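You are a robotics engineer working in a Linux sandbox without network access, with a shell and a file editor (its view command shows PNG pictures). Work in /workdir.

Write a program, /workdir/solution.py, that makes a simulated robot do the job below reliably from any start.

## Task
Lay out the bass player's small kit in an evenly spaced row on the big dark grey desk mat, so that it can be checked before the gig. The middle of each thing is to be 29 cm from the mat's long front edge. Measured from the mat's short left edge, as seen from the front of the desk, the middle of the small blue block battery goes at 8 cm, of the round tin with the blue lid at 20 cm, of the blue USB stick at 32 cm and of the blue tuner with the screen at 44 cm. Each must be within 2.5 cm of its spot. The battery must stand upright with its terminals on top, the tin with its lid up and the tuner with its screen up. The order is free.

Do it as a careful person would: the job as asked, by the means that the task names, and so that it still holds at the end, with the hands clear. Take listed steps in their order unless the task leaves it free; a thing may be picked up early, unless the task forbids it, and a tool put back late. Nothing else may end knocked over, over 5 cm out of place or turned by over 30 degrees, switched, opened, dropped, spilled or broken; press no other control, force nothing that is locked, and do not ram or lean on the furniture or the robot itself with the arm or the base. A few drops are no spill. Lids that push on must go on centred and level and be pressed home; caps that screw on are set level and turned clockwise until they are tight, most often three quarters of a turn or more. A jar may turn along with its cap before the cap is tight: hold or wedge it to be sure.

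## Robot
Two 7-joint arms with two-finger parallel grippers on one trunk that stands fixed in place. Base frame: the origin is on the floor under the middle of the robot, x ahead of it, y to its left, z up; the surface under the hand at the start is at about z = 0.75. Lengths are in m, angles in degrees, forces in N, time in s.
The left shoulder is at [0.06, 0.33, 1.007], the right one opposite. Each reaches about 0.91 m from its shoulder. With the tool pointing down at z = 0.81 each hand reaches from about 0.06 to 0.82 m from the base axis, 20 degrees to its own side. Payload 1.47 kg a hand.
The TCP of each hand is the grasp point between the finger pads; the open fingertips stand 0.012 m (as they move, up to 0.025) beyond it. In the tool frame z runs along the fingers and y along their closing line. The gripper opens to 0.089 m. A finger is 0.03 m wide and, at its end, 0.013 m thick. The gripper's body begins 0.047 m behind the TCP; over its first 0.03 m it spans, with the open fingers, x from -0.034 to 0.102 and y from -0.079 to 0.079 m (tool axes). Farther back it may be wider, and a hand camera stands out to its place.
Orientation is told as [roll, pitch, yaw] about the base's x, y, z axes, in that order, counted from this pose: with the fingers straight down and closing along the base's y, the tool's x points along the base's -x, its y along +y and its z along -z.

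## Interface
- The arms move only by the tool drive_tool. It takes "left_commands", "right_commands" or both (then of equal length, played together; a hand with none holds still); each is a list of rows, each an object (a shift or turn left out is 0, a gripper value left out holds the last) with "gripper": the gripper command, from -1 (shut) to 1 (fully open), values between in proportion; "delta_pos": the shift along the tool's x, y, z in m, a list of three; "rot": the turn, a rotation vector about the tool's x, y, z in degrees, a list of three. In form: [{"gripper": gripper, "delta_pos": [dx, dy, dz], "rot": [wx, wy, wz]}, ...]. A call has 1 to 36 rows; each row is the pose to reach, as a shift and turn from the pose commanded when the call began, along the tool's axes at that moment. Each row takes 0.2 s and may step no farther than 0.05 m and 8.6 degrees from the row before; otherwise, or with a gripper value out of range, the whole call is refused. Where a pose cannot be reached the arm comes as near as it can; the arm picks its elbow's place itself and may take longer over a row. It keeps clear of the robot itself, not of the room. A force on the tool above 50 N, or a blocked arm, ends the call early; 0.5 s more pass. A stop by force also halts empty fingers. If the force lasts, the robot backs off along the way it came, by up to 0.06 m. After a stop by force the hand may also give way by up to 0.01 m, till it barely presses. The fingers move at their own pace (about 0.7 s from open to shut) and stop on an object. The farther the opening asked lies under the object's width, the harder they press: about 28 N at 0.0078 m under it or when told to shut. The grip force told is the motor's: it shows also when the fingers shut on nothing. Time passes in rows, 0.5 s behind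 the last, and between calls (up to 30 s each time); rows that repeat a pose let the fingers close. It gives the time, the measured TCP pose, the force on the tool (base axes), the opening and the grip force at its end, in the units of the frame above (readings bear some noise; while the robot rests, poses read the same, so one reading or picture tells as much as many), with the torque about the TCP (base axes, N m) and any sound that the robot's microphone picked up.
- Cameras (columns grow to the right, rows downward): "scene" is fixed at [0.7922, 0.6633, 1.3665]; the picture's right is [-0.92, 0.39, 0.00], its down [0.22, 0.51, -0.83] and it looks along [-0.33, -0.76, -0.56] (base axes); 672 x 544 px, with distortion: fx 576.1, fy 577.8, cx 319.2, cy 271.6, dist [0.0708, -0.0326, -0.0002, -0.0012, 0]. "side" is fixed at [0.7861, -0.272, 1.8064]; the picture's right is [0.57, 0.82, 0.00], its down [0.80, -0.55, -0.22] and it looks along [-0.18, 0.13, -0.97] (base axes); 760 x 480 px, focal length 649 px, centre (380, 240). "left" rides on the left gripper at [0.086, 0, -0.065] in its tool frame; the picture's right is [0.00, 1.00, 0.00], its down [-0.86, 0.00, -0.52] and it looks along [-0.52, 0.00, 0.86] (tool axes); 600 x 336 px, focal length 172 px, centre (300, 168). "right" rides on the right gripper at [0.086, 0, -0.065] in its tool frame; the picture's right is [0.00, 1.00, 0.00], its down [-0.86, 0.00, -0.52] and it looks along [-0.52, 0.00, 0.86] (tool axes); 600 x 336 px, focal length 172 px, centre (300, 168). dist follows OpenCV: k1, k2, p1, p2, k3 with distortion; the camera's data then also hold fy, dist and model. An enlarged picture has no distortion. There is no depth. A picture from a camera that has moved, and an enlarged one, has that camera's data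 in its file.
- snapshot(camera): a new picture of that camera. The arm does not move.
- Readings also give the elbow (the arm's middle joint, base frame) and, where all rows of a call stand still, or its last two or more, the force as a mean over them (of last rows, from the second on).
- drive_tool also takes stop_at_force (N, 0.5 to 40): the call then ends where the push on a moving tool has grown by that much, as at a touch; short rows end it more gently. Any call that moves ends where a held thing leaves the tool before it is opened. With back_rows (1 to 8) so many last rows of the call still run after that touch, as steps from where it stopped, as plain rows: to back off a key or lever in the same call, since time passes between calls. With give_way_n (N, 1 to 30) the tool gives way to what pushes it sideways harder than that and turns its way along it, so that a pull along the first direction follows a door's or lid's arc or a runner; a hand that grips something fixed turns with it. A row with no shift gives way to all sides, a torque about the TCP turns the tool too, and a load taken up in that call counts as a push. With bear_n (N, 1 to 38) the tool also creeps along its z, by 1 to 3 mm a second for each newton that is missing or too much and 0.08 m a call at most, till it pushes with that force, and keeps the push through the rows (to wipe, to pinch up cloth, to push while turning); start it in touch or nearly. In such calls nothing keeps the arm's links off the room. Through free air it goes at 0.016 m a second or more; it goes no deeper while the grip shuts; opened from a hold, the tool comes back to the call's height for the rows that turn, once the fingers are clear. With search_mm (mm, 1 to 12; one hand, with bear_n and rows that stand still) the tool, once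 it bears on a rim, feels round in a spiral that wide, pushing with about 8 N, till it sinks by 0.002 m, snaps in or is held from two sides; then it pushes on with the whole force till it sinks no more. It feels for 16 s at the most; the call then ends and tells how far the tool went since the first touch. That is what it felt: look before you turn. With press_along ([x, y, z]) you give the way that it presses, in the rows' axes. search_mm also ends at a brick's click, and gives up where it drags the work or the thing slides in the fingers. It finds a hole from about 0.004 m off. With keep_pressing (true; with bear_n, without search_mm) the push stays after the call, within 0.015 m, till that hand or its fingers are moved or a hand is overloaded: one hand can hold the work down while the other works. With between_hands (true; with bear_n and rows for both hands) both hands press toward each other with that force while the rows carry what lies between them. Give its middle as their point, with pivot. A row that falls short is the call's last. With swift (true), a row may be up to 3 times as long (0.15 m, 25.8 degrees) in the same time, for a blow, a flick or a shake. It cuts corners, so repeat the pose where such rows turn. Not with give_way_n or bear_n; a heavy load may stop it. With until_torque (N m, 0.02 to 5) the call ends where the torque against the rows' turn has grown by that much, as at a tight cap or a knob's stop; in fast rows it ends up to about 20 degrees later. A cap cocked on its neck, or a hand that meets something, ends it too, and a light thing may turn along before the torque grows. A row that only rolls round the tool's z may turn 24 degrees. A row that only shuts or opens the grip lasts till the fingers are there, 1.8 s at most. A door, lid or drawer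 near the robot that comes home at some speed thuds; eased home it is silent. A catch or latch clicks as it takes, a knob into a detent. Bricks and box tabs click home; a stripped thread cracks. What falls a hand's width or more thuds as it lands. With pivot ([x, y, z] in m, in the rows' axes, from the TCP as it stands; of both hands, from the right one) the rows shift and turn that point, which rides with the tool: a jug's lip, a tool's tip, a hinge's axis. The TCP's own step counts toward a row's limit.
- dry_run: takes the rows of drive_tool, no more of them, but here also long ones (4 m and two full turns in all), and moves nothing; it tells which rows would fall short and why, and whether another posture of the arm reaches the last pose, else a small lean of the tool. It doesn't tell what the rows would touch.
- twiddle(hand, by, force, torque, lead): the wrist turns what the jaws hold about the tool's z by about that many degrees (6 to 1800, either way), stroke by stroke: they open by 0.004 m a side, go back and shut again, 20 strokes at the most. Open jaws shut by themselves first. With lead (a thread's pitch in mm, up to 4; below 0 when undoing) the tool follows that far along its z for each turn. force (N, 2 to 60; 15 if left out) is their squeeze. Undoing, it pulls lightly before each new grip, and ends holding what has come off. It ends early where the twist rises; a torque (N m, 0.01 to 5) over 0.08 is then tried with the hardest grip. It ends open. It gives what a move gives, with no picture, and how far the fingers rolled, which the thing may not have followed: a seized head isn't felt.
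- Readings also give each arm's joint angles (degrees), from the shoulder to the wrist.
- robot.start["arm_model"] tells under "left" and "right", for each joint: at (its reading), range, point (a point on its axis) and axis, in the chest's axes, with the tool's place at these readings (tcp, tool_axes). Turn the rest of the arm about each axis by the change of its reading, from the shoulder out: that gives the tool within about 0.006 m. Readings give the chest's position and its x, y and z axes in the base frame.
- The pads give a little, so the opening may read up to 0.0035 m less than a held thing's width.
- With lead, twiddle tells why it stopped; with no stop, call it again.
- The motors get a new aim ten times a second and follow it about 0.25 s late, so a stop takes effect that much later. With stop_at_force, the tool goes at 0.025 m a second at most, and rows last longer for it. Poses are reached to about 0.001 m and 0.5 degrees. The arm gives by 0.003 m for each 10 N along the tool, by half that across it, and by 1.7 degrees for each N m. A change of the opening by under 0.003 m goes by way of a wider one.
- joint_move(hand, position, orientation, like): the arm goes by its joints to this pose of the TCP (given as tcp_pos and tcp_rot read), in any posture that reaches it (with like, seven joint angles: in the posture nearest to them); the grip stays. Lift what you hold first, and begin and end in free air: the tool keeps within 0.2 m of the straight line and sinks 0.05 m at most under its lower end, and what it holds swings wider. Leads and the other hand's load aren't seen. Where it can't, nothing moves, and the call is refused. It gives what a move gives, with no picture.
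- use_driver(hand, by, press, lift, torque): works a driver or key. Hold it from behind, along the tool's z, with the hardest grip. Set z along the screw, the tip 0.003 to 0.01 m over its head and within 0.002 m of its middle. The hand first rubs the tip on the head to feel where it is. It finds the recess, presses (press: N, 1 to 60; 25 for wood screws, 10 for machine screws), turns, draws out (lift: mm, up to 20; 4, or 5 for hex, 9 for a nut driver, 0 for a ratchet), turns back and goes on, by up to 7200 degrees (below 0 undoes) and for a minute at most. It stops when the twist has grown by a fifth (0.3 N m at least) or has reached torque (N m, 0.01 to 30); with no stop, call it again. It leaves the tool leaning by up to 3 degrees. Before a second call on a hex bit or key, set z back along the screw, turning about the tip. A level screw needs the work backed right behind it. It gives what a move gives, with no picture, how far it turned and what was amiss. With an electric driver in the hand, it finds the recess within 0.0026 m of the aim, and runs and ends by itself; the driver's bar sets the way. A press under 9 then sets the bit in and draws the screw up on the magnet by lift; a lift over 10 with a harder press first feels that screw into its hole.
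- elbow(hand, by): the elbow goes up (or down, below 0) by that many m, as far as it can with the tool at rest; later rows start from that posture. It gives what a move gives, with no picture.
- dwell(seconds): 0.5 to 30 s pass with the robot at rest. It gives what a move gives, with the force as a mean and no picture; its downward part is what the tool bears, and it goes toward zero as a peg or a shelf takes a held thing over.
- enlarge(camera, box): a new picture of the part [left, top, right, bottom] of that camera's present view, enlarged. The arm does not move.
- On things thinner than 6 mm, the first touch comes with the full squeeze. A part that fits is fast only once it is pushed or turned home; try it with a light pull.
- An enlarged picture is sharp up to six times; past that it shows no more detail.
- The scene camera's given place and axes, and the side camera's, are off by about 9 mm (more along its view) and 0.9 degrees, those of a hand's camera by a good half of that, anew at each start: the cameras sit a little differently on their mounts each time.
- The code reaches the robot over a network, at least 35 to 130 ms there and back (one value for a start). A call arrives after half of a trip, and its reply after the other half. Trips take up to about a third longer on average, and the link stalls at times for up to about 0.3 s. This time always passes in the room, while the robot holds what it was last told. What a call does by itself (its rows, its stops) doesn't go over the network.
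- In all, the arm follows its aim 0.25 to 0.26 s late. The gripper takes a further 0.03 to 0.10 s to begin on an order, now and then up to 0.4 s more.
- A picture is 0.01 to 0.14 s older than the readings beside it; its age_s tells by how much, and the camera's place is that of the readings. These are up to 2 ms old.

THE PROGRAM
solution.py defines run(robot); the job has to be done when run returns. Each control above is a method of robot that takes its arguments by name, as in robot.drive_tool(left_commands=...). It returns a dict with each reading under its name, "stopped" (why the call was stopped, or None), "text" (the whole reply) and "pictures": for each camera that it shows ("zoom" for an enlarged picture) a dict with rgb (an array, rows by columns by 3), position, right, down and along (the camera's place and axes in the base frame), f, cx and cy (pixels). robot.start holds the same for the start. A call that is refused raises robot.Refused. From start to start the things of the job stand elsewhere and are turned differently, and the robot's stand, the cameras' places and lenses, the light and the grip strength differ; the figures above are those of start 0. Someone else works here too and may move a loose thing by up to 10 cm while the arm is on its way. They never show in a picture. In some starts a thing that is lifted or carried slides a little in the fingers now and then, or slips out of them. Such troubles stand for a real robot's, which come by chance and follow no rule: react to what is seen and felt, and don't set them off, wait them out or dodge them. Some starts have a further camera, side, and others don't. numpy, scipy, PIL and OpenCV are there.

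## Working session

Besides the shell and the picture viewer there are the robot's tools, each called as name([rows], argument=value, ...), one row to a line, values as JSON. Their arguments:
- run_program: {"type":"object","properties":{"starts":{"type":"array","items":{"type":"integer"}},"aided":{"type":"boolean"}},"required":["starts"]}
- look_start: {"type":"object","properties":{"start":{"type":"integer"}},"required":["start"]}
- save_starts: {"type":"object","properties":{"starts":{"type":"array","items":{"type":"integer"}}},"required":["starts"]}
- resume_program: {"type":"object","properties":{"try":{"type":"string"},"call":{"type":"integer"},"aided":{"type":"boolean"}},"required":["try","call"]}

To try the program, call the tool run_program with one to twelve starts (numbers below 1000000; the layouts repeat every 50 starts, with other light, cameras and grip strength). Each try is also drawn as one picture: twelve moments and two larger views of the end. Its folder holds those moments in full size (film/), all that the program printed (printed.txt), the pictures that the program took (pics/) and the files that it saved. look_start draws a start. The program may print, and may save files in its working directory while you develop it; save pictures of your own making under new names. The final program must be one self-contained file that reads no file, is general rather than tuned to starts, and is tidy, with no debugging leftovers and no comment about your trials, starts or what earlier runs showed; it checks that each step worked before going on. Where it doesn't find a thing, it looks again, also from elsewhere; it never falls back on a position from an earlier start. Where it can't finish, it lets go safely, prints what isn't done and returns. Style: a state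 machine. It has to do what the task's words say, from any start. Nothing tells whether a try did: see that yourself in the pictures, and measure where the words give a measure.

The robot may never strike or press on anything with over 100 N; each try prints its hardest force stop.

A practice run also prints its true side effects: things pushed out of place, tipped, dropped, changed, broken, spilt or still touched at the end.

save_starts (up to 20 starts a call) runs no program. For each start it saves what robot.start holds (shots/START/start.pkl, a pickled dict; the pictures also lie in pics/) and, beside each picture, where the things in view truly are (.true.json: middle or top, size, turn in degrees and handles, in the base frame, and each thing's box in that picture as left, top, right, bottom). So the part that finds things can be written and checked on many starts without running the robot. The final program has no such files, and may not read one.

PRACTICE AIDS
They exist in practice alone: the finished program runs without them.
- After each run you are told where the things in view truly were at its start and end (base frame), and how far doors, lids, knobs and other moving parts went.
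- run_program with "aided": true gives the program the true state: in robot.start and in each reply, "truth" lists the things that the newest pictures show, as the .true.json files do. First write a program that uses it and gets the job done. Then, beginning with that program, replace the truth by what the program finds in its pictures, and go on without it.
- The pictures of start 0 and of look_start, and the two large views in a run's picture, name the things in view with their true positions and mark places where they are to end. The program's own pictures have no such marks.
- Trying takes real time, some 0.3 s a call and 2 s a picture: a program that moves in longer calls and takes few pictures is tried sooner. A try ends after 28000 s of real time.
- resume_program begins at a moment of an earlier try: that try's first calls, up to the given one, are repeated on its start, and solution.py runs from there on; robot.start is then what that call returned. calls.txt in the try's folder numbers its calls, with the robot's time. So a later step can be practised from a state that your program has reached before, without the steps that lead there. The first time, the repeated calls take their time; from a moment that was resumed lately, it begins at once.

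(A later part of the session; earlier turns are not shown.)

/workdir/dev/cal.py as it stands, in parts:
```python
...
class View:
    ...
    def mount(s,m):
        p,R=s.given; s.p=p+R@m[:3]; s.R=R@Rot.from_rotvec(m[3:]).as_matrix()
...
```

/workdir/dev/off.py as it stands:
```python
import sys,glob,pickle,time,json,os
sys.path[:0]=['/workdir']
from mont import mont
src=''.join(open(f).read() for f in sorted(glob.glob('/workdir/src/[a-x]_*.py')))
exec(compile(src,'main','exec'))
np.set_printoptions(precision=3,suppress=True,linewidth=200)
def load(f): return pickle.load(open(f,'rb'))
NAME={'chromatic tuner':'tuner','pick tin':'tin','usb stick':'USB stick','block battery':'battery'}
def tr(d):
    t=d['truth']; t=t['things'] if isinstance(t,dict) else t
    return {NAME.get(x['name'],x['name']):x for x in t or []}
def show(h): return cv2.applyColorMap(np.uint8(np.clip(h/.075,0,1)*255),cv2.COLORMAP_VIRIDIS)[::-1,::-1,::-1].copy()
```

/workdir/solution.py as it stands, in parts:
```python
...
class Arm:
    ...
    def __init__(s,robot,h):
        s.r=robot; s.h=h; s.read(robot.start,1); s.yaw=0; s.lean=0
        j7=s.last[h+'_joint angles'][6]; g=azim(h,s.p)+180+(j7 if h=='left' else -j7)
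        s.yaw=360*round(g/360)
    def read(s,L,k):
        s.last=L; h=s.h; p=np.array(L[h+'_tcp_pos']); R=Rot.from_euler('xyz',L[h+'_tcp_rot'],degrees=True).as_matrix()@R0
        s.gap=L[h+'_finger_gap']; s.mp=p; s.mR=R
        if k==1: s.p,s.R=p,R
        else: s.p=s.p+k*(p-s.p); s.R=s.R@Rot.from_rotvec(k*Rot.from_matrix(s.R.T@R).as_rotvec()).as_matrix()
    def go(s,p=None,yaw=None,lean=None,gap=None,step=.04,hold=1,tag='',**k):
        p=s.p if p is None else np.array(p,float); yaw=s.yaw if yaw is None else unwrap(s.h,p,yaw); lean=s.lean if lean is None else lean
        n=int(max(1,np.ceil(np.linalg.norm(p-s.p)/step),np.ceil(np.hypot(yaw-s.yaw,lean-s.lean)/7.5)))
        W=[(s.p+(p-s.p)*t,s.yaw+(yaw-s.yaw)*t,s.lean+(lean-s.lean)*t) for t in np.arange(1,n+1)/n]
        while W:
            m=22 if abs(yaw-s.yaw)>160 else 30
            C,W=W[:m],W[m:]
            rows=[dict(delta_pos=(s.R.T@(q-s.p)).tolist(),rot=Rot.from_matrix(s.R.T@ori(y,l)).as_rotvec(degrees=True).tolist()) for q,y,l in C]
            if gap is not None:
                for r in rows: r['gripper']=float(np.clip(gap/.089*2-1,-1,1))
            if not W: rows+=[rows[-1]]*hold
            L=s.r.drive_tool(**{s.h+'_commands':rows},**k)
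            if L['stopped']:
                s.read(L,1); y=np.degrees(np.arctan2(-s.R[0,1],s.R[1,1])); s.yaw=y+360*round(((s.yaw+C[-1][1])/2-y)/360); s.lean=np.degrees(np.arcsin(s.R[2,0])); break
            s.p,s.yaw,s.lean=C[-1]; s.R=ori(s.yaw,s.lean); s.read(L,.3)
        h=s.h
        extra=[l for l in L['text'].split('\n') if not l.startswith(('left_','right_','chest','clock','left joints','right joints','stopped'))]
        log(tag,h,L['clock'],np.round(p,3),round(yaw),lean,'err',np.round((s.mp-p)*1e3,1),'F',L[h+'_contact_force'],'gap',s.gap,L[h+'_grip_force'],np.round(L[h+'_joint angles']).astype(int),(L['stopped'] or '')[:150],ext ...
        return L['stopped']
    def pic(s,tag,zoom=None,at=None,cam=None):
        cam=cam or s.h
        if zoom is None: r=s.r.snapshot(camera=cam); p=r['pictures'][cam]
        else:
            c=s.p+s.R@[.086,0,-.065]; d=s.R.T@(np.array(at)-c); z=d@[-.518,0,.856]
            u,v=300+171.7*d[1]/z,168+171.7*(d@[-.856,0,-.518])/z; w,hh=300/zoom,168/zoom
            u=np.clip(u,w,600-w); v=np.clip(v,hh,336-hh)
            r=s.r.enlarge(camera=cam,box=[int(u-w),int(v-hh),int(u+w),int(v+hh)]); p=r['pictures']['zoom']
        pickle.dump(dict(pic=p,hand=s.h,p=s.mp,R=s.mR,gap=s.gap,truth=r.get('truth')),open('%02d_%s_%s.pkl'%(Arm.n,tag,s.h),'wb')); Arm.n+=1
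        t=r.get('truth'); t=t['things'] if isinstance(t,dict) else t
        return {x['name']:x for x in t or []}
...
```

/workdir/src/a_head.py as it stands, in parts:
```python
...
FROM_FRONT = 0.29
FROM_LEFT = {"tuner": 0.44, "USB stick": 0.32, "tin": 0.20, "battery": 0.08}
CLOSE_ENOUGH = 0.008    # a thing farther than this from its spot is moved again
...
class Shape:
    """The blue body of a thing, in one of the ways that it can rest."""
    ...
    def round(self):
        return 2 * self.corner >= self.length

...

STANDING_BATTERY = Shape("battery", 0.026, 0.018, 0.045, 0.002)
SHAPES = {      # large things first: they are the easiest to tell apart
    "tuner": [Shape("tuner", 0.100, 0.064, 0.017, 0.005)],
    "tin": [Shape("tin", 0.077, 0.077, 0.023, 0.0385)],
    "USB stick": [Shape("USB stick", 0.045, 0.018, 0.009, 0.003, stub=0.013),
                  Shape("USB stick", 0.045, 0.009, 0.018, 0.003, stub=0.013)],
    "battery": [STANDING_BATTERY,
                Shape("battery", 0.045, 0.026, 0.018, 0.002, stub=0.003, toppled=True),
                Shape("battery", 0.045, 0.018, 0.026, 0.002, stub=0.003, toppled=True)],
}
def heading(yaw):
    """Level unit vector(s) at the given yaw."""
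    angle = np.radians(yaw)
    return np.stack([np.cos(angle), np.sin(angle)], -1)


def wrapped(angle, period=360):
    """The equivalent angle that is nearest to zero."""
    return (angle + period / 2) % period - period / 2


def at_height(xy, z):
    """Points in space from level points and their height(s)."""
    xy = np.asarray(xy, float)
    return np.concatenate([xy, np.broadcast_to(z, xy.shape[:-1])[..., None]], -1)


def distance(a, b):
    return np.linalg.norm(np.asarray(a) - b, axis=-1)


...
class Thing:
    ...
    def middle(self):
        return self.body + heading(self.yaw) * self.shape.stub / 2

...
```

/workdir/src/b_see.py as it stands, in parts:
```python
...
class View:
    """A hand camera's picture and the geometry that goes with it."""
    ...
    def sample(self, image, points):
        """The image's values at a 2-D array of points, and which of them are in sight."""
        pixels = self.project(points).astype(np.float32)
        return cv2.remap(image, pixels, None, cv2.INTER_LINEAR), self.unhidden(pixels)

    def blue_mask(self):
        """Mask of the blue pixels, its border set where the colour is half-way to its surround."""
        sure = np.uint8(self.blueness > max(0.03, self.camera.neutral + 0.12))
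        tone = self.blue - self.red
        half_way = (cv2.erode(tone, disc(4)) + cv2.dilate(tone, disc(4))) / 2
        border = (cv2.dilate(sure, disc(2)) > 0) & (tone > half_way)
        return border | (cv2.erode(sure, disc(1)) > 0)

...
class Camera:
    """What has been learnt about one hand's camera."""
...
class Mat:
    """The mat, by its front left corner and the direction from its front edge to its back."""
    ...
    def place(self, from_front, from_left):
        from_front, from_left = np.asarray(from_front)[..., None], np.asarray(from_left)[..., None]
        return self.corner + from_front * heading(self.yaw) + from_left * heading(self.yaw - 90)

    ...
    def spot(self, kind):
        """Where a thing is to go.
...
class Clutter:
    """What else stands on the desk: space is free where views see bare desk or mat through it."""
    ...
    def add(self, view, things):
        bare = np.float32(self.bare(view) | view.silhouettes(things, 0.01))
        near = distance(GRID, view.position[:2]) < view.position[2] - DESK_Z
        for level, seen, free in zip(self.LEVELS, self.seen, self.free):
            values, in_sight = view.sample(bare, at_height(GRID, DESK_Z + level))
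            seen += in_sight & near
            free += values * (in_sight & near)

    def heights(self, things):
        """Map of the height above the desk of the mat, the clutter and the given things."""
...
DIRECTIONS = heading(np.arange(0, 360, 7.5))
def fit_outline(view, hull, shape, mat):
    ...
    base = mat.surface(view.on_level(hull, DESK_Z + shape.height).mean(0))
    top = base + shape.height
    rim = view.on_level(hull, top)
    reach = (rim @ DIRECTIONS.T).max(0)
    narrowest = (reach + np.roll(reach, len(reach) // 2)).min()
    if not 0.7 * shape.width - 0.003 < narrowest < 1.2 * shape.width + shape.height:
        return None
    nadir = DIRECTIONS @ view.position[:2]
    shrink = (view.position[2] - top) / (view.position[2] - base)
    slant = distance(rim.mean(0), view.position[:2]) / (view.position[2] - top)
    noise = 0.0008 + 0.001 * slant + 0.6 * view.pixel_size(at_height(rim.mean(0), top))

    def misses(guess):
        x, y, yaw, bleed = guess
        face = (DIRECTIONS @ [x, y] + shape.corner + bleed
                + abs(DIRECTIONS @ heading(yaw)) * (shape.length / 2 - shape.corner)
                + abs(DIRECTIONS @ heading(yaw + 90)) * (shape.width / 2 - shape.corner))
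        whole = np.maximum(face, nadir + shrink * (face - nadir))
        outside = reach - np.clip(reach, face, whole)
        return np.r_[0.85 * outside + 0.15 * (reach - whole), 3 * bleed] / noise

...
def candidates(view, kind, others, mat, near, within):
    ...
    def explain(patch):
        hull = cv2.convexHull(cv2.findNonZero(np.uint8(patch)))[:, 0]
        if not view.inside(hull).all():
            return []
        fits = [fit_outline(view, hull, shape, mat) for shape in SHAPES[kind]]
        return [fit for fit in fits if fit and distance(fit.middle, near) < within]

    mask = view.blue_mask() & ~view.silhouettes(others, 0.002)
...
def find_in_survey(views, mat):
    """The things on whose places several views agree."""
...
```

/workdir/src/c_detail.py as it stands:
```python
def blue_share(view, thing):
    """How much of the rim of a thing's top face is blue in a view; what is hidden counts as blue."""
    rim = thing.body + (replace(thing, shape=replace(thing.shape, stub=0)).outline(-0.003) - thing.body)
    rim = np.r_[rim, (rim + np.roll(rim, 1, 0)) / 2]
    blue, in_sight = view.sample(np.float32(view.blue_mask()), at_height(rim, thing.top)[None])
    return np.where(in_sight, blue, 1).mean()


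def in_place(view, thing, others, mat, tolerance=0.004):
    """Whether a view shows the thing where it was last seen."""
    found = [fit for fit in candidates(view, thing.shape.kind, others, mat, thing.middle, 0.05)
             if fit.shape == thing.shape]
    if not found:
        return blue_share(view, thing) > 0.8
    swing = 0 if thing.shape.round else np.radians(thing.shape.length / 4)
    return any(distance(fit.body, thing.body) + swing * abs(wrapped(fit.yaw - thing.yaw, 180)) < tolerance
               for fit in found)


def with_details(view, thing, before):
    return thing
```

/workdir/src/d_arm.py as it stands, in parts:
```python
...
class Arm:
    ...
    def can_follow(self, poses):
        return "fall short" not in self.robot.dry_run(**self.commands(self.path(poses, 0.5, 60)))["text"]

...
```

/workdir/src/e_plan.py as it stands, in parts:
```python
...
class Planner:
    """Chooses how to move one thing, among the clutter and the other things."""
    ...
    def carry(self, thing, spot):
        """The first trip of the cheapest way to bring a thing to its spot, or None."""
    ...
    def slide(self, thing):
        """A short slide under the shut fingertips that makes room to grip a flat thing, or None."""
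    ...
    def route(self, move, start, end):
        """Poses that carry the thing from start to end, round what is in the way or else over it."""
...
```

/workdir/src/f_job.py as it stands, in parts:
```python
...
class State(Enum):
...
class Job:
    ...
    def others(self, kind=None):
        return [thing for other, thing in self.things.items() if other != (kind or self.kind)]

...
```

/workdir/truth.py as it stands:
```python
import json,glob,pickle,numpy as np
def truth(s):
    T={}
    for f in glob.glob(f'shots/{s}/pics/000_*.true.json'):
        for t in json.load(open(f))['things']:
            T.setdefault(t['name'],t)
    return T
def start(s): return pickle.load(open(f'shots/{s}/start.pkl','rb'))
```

View /workdir/v/a.png

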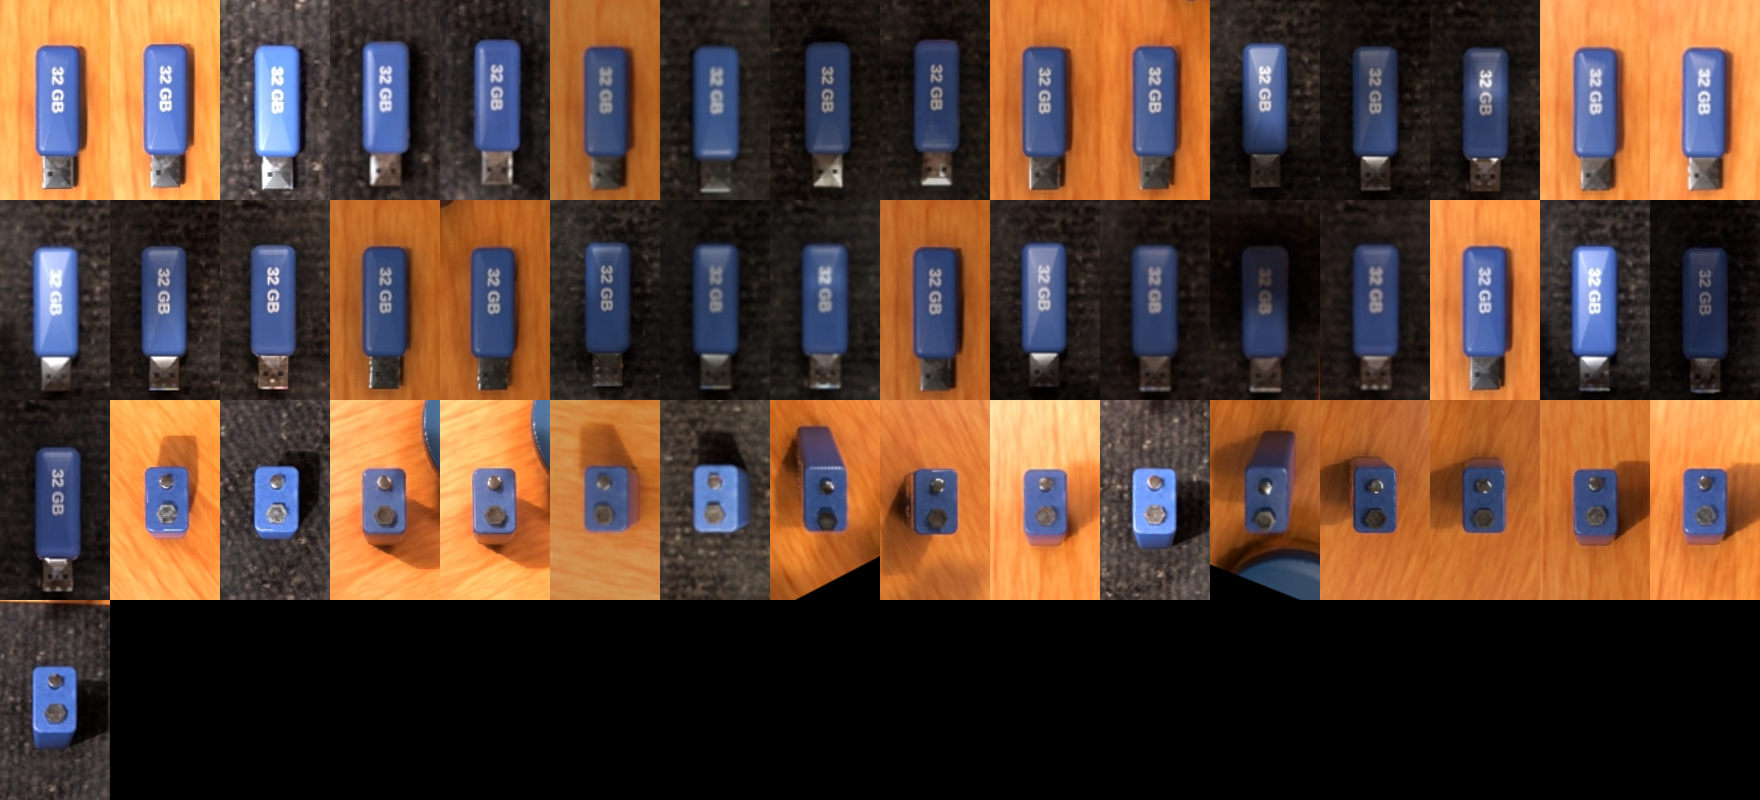

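```bash
cd /workdir && grep -h close runs/009_start{1,7}/log.txt | awk '{for(i=1;i<=NF;i++) if($i=="gap") printf "%s/%s ", $(i+1),$(i+2)}'; echo; python - <<'E'
p='src/a_head.py'; s=open(p).read()
s=s.replace('Shape("tuner", 0.100, 0.064, 0.017, 0.005)','Shape("tuner", 0.099, 0.063, 0.017, 0.005)')
s=s.replace('STANDING_BATTERY = Shape("battery", 0.026, 0.018, 0.045, 0.002)','BEVEL = 0.002           # of the things\' upper edges\nSTANDING_BATTERY = Shape("battery", 0.026, 0.0175, 0.045, 0.003)')
s=s.replace('0.045, 0.018, 0.009, 0.003, stub','0.045, 0.018, 0.009, 0.004, stub')
s=s.replace('0.045, 0.026, 0.018, 0.002, stub','0.045, 0.026, 0.0175, 0.002, stub').replace('0.045, 0.018, 0.026, 0.002, stub','0.045, 0.0175, 0.026, 0.002, stub')
open(p,'w').write(s)
p='src/b_see.py'; s=open(p).read()
s=s.replace('''    shrink = (view.position[2] - top) / (view.position[2] - base)
''','''    at_bevel, at_base = (view.position[2] - top) / (view.position[2] - np.array([top - BEVEL, base]))
''')
s=s.replace('''        face = (DIRECTIONS @ [x, y] + shape.corner + bleed
''','''        body = (DIRECTIONS @ [x, y] + shape.corner + bleed
''')
s=s.replace('''        whole = np.maximum(face, nadir + shrink * (face - nadir))
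''','''        face = np.maximum(body - BEVEL, nadir + at_bevel * (body - nadir))
        whole = np.maximum(face, nadir + at_base * (body - nadir))
''')
s=s.replace('''        return [fit for fit in fits if fit and distance(fit.middle, near) < within]
''','''        fits = [fit for fit in fits if fit and distance(fit.middle, near) < within]
        return sorted(fits, key=lambda fit: fit.misfit + 0.25 * SHAPES[kind].index(fit.shape) ** 0.5)[:1]
''')
open(p,'w').write(s)
p='src/c_detail.py'; s=open(p).read()
a=s.index('def with_details')
s=s[:a]+'''def stub_contrast(view, thing):
    """How much the place of a thing's stub differs from the ground on either side of it."""
    shape = thing.shape
    along = shape.length / 2 + shape.stub * np.linspace(0.3, 0.9, 5)[:, None]

    def colour(across):
        points = at_height(thing.place(along, across[None]), thing.base + 0.7 * shape.height)
        return np.array([view.sample(view.blueness, points)[0].mean(),
                         np.log(view.sample(view.grey, points)[0].mean() + 10)])

    half = shape.width / 2
    stub = colour(np.linspace(-0.5, 0.5, 9) * half)
    flanks = [colour(side * (half + np.linspace(0.003, 0.007, 5))) for side in (-1, 1)]
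    return min(4 * abs(stub[0] - tint) + max(0, stub[1] - light) for tint, light in flanks)


def with_details(view, thing, before):
    """The thing with the end that its stub is at, and with whether it is the right way up."""
    shape = thing.shape
    if shape.stub:
        turned = replace(thing, yaw=thing.yaw + 180)
        evidence = stub_contrast(view, thing) - stub_contrast(view, turned)
        if before and before.shape == shape:
            evidence += 0.15 * heading(thing.yaw) @ heading(before.yaw)
        return thing if evidence >= 0 else turned
    along, across = np.mgrid[-0.35:0.35:25j, -0.3:0.3:15j]
    face = at_height(thing.place(along * shape.length, across * shape.width), thing.top)
    blue = view.sample(np.float32(view.blue_mask()), face)[0].mean()
    # The tin's lid is mostly blue; a screen or terminals break up the blue of the others.
    return replace(thing, face_up=bool(blue > 0.5 if shape.round else blue < 0.95))


'''
open(p,'w').write(s)
E
cat > dev/z_log.py <<'E'


# ======================= development wrapper =======================
import pickle, time, traceback
LOG=open('log.txt','w')
NAME={'chromatic tuner':'tuner','pick tin':'tin','usb stick':'USB stick','block battery':'battery'}
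def log(*a): print(*a,file=LOG,flush=True)
class Proxy:
    def __init__(s,r): s.r=r; s.start=r.start; s.Refused=r.Refused; s.n=0; s.truth={}; s.state=''; s.job=None; s.clock=0
    def __getattr__(s,name):
        def call(**k):
            try: L=getattr(s.r,name)(**k)
            except s.Refused as e: log('   REFUSED',name,e); raise
            t=L.get('truth'); t=t['things'] if isinstance(t,dict) else t
            if name in('snapshot','enlarge'):
                s.truth.update({NAME.get(x['name'],x['name']):x for x in t or []})
                j=s.job; a=j.arm
                pickle.dump(dict(pic=list(L['pictures'].values())[0],hand=k['camera'],p=a.position,R=a.axes,truth=t,kind=j.kind,things={n:(SHAPES[n].index(x.shape),x.body,x.yaw,x.base) for n,x in j.things.items()},mount=a.camera.mount,neutral=a.camera.neutral,mat=j.mat and (j.mat.corner,j.mat.yaw)),open('%02d_%s_%s.pkl'%(s.n,s.state,k['camera']),'wb')); log('   pic',s.n); s.n+=1
            elif name=='dry_run':
                if 'fall short' in L['text']: log('   dry',L['text'])
            else:
                h=k.get('hand') or ('left' if 'left_commands' in k else 'right'); s.clock=L['clock']
                log('   ',name[:5],h[0],L['clock'],len(k.get(h+'_commands',[])),L[h+'_tcp_pos'],np.round(L[h+'_tcp_rot']).astype(int),'F',L[h+'_contact_force'],'gap',L[h+'_finger_gap'],L[h+'_grip_force'],np.round(L[h+'_joint angles']).astype(int),(L['stopped'] or '')[:90],'OUT OF REACH' if 'out of reach' in L['text'] else '',' '.join(l for l in L['text'].split('\n') if 'sound' in l or 'heard' in l))
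            return L
        return call
def traced(name):
    f=getattr(Job,name)
    def g(self):
        P=self.robot; P.state=name; P.job=self; t=time.process_time(); log(name.upper(),self.kind,self.arm.side)
        try: r=f(self)
        except Trouble as e: log('  TROUBLE',e); raise
        k=self.kind
        if name=='survey' and self.mat:
            log('  mat',self.mat,[(a.camera.mount.round(4),a.camera.neutral) for a in self.arms])
            cv2.imwrite('map.png',cv2.applyColorMap(np.uint8(np.clip(self.clutter.heights(self.things.values())/.075,0,1)*255),cv2.COLORMAP_VIRIDIS)[::-1,::-1])
        for k in (self.things if name=='survey' else [k] if name in('look','search') and k in self.things else []):
            x=self.things[k]; T=P.truth.get(k)
            log('  est',k,x.middle.round(4),round(wrapped(x.yaw)),'h',x.shape.height,'misfit %.2f'%x.misfit,x.face_up,*(['err',((x.middle-T['centre'][:2])*1e3).round(1),round(wrapped(x.yaw-T['yaw'],360 if x.shape.stub else 180)),'tilt',T['tilt']] if T else []))
        if name=='choose' and self.move:
            m=self.move; log('  plan',self.kind,m.arm.side,m.start.round(3),m.end.round(3),'strain %.1f'%m.strain,np.round(m.gaps,3),'' if m.grip else 'SLIDE','cpu %.1f'%(time.process_time()-t))
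        if name=='finish':
            pickle.dump((self.clutter.seen.astype('f2'),self.clutter.free.astype('f2')),open('clutter.pk','wb')) if self.clutter else 0
        return r
    setattr(Job,name,g)
for st in State:
    if st is not State.END: traced(st.name.lower())
def run(robot):
    np.set_printoptions(suppress=True,linewidth=200)
    Job(Proxy(robot)).run()
E
cat > build.sh <<'E'
#!/bin/bash
cd /workdir; cat src/[a-x]_*.py > main.py
if [ "$1" = clean ]; then cp main.py solution.py; else cat main.py dev/z_log.py $1 > solution.py; fi
python -m py_compile solution.py; python -m pyflakes main.py 2>/dev/null; wc -l main.py
E
chmod +x build.sh; ./build.sh; python /tmp/t3.py | grep -v MISS
cat > /tmp/t5.py <<'E'
exec(open('/workdir/dev/off.py').read())
S=load('dev/surv.pkl')
from truth import start
class R: start=start(0)
for d in ['runs/004_start0','runs/009_start22']:
    C={'left':Camera(),'right':Camera()}
    for k in C: C[k].mount,C[k].neutral=S[d][0][k]
    mat=Mat(*S[d][1:]); D=[load(f) for f in sorted(glob.glob(d+'/*_cal_*.pkl'))]
    V=[View(x['pic'],C[x['hand']]) for x in D]; th=find_in_survey(V,mat); cl=Clutter(mat)
    for v in V: cl.add(v,th.values())
    arms=[Arm(R,'left'),Arm(R,'right')]
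    for k in FROM_LEFT:
        if k not in th: continue
        x=th.pop(k)
        for i in range(2):
            t=time.time(); P=Planner(arms,mat,cl.heights(th.values()),[]); m=P.carry(x,mat.spot(k)); t1=time.time(); s=P.slide(x); t2=time.time()
            if not m: print(k,'none',s); break
            r=P.route(m,m.start,m.end)
            print(k,x.shape.height,m.arm.side,m.start,m.end,m.strain,m.gaps,np.diff([t,t1,t2,time.time()]).round(1),s and (s.start,s.end[:2],s.strain)); print('    ',r[::2,:3].T)
            x=m.result
            if distance(x.middle,mat.spot(k))<.005: break
        th[k]=x
E
python /tmp/t5.py
```

```text
0.0176/28.2 0.0177/27.6 0.064/27.4 0.0638/27.8 0.0764/27.7 0.0767/27.7 0.0265/27.6 0.0183/28.0 0.0181/27.9 0.064/27.8 0.0637/27.6 0.0767/28.0 0.0763/28.1 0.0177/27.9 
1307 main.py
('USB stick', False, False) 11 mean [ 0.53  0.   -0.08  0.13  1.  ] max [0.94 1.1  0.43 0.17 1.  ] minshare 1.0
('USB stick', False, True) 22 mean [-0.35  0.06 -0.12  0.14  1.  ] max [1.48 1.03 0.86 0.23 1.  ] minshare 1.0
('USB stick', True, False) 8 mean [-0.3  -0.03  0.15  0.11  1.  ] max [1.57 0.72 0.77 0.13 1.  ] minshare 0.99
('USB stick', True, True) 7 mean [-0.32 -0.1  -0.23  0.25  1.  ] max [1.47 1.1  2.3  0.82 1.  ] minshare 0.99
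('battery', False, False) 10 mean [ 0.01 -0.02  0.14  0.18  0.98] max [0.66 0.6  0.86 0.23 0.99] minshare 0.98
('battery', False, True) 5 mean [-0.62 -0.13 -0.08  0.19  0.98] max [1.11 0.54 0.88 0.27 1.  ] minshare 0.98
('battery', True, False) 9 mean [-0.58 -0.16  0.19  0.33  0.98] max [1.5  1.22 1.83 0.44 1.  ] minshare 0.98
('tin', False, False) 7 mean [-0.28  0.26  0.    0.1   1.  ] max [0.62 0.86 0.   0.13 1.  ] minshare 1.0
('tin', False, True) 20 mean [-0.4  -0.05  0.    0.29  1.  ] max [1.63 1.12 0.   0.52 1.  ] minshare 0.96
('tin', True, False) 7 mean [-1.57  0.13  0.    0.2   1.  ] max [2.62 0.57 0.   0.24 1.  ] minshare 1.0
('tin', True, True) 7 mean [-1.11 -0.2   0.    0.23  1.  ] max [2.72 1.13 0.   0.34 1.  ] minshare 1.0
('tuner', False, False) 8 mean [ 0.34  0.12 -0.01  0.15  1.  ] max [1.02 0.7  0.41 0.23 1.  ] minshare 1.0
('tuner', False, True) 23 mean [-0.28  0.02  0.03  0.19  0.99] max [1.28 1.56 0.47 0.4  1.  ] minshare 0.89
('tuner', True, False) 8 mean [0.52 0.11 0.03 0.15 0.9 ] max [1.69 0.8  0.12 0.22 1.  ] minshare 0.52
('tuner', True, True) 8 mean [-0.32 -0.13 -0.02  0.17  0.86] max [1.46 1.03 0.59 0.2  1.  ] minshare 0.67
tuner none Move(arm=<__main__.Arm object at 0x7f1f49a5cc20>, grip=None, start=array([  0.508,   0.268,   0.792, 165.   ,   0.   ]), end=array([  0.489,   0.263,   0.792, 165.   ,   0.   ]), result=Thing(shape=Shape(kind='tuner', length=0.099, width=0.063, height=0.017, corner=0.005, stub=0.0, toppled=False), body=array([0.489, 0.263]), yaw=np.float64(89.36543454056066), base=0.75, misfit=np.float64(0.32297630437525254), face_up=True), strain=np.float64(2.9580884009217825), gaps=(0.0, 0.0))
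USB stick none Move(arm=<__main__.Arm object at 0x7f1f49a5cc20>, grip=None, start=array([  0.63 ,   0.055,   0.784, 180.   ,   0.   ]), end=array([  0.587,   0.03 ,   0.784, 180.   ,   0.   ]), result=Thing(shape=Shape(kind='USB stick', length=0.045, width=0.018, height=0.009, corner=0.004, stub=0.013, toppled=False), body=array([0.587, 0.03 ]), yaw=np.float64(269.0840955711329), base=0.75, misfit=np.float64(0.43364533820281403), face_up=True), strain=np.float64(6.796930236245181), gaps=(0.0, 0.0))
tin 0.023 left [  0.6     0.273   0.776 150.029  30.   ] [  0.618  -0.218   0.781 178.875  30.   ] 0.2748184181174313 (0.089, 0.089) [0.4 1.  0.1] (array([  0.601,   0.272,   0.798, 180.   ,   0.   ]), array([0.596, 0.291]), np.float64(2.843932414776737))
     [[ 0.6    0.589  0.579  0.576  0.58   0.585  0.589  0.594  0.598  0.603  0.607  0.612  0.616]
 [ 0.273  0.233  0.193  0.154  0.115  0.075  0.036 -0.003 -0.042 -0.081 -0.12  -0.16  -0.199]
 [ 0.825  0.839  0.839  0.839  0.828  0.813  0.808  0.808  0.809  0.809  0.81   0.81   0.81 ]]
battery 0.045 right [  0.617   0.185   0.807 233.621  20.   ] [  0.617  -0.098   0.812 178.875  20.   ] 3.924083629654909 (np.float32(0.0235), np.float32(0.039499998)) [1.1 0.  0.1] None
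     [[ 0.617  0.605  0.593  0.581  0.575  0.587  0.599  0.611]
 [ 0.185  0.147  0.11   0.072  0.034 -0.004 -0.042 -0.079]
 [ 0.853  0.842  0.838  0.839  0.84   0.84   0.841  0.842]]
tuner none Move(arm=<__main__.Arm object at 0x7f1f499b2490>, grip=None, start=array([  0.542,   0.301,   0.792, 180.   ,   0.   ]), end=array([  0.542,   0.281,   0.792, 180.   ,   0.   ]), result=Thing(shape=Shape(kind='tuner', length=0.099, width=0.063, height=0.017, corner=0.005, stub=0.0, toppled=False), body=array([0.542, 0.281]), yaw=np.float64(89.49288733309646), base=0.75, misfit=np.float64(0.39077899206833205), face_up=True), strain=np.float64(2.902970034649041), gaps=(0.0, 0.0))
USB stick none None
tin none None
battery 0.045 left [  0.726   0.199   0.785 198.608  10.   ] [  0.655  -0.064   0.79  163.856  10.   ] 5.612616447619088 (np.float32(0.0235), np.float32(0.039499998)) [1.  0.  0.1] None
     [[ 0.726  0.712  0.698  0.683  0.673  0.667  0.661  0.655]
 [ 0.199  0.163  0.126  0.09   0.052  0.014 -0.025 -0.064]
 [ 0.857  0.847  0.816  0.817  0.818  0.819  0.819  0.82 ]]
battery 0.045 right [  0.655  -0.064   0.79  163.856  10.   ] [  0.72   -0.099   0.79  178.856  10.   ] 0.02311696081248393 (np.float32(0.039499998), np.float32(0.039499998)) [1.  0.  0.1] None
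     [[ 0.655  0.688  0.72 ]
 [-0.064 -0.081 -0.099]
 [ 0.82   0.82   0.82 ]]
```

```bash
cd /workdir && sed -i 's/0.099, 0.063, 0.017/0.099, 0.0635, 0.017/' src/a_head.py && ./build.sh
```

```text
1307 main.py
```

run_program(starts=[0], aided=true)

```text
start 0: the program ran to its end; ended at 215 s after 113 calls; force stops 0; side effects: none; picture: runs/010_start0/film.png
truly, at the start (base frame, m): block battery middle [0.618, 0.188, 0.774], turned -127.0 degrees; desk mat top [0.61, -0.3, 0.755], turned -90.0 degrees; pick tin middle [0.6, 0.27, 0.76], turned -90.0 degrees; usb stick middle [0.63, 0.05, 0.754], turned -90.0 degrees; chromatic tuner middle [0.508, 0.268, 0.758], turned -90.0 degrees; a tuning key middle [0.419, 0.101, 0.773], turned to -0.0 degrees (shut 0.0, open 540.0); d tuning key middle [0.506, 0.112, 0.773], turned to 0.0 degrees (shut 0.0, open 540.0); tuner power button middle [0.494, 0.234, 0.77], slid to -0.0 (shut 0.0, open 0.002); e tuning key middle [0.408, 0.049, 0.773], turned to -0.0 degrees (shut 0.0, open 540.0); g tuning key middle [0.519, 0.057, 0.773], turned to 0.0 degrees (shut 0.0, open 540.0); g string middle [0.479, -0.439, 0.81], slid to 0.0 (shut 0.0, open 0.002); d string middle [0.465, -0.44, 0.81], slid to 0.0 (shut 0.0, open 0.002); a string middle [0.451, -0.441, 0.81], slid to -0.0 (shut 0.0, open 0.002); e string middle [0.436, -0.442, 0.81], slid to -0.0 (shut 0.0, open 0.002); space bar middle [0.719, -0.304, 0.782], slid to -0.0 (shut 0.0, open 0.004); ribbed desk mat middle [0.572, -0.421, 0.752], turned -91.0 degrees
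truly, at the end (base frame, m): block battery middle [0.619, -0.099, 0.779], turned 179.0 degrees; desk mat top [0.61, -0.3, 0.755], turned -90.0 degrees; pick tin middle [0.618, -0.219, 0.765], turned -87.0 degrees; usb stick middle [0.617, -0.337, 0.759], turned 178.0 degrees; chromatic tuner middle [0.615, -0.459, 0.763], turned 179.0 degrees; bass guitar middle [0.459, -0.399, 0.783], turned -91.0 degrees; neck pickup knob middle [0.558, -0.772, 0.805], turned to 300.0 degrees (shut 0.0, open 300.0); g string middle [0.479, -0.439, 0.81], slid to 0.0 (shut 0.0, open 0.002); d string middle [0.465, -0.44, 0.81], slid to 0.0 (shut 0.0, open 0.002); a string middle [0.451, -0.441, 0.81], slid to -0.0 (shut 0.0, open 0.002); pick middle [0.601, 0.636, 0.751], turned 112.0 degrees; e string middle [0.436, -0.442, 0.81], slid to -0.0 (shut 0.0, open 0.002); guitar pick middle [0.565, -0.812, 0.798], turned 90.0 degrees; pick middle [0.635, 0.659, 0.751], turned 9.0 degrees; tuner power button middle [0.581, -0.444, 0.775], slid to -0.0 (shut 0.0, open 0.002); keypad full stop key middle [0.719, -0.573, 0.782], slid to -0.0 (shut 0.0, open 0.004)
truly, parts that move: a tuning key turns from 0 (shut) to 540 (open) degrees: -0 at the start, -0 to -0 on the way, -0 at the end; d tuning key turns from 0 (shut) to 540 (open) degrees: 0 at the start, 0 to 0 on the way, 0 at the end; tuner power button slides from 0 (shut) to 2 (open) mm: -0 at the start, -0 to -0 on the way, -0 at the end; e tuning key turns from 0 (shut) to 540 (open) degrees: -0 at the start, -0 to -0 on the way, -0 at the end; g tuning key turns from 0 (shut) to 540 (open) degrees: 0 at the start, 0 to 0 on the way, 0 at the end; g string slides from 0 (shut) to 2 (open) mm: 0 at the start, 0 to 0 on the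 way, 0 at the end; d string slides from 0 (shut) to 2 (open) mm: 0 at the start, 0 to 0 on the way, 0 at the end; a string slides from 0 (shut) to 2 (open) mm: -0 at the start, -0 to -0 on the way, -0 at the end
The battery has moved.
The tuner is 43.7 cm from the mat's left edge and 28.5 cm from its front edge.
The USB stick is 31.5 cm from the mat's left edge and 28.4 cm from its front edge.
The tin is 19.7 cm from the mat's left edge and 28.4 cm from its front edge.
The battery is 7.7 cm from the mat's left edge and 28.1 cm from its front edge.
```

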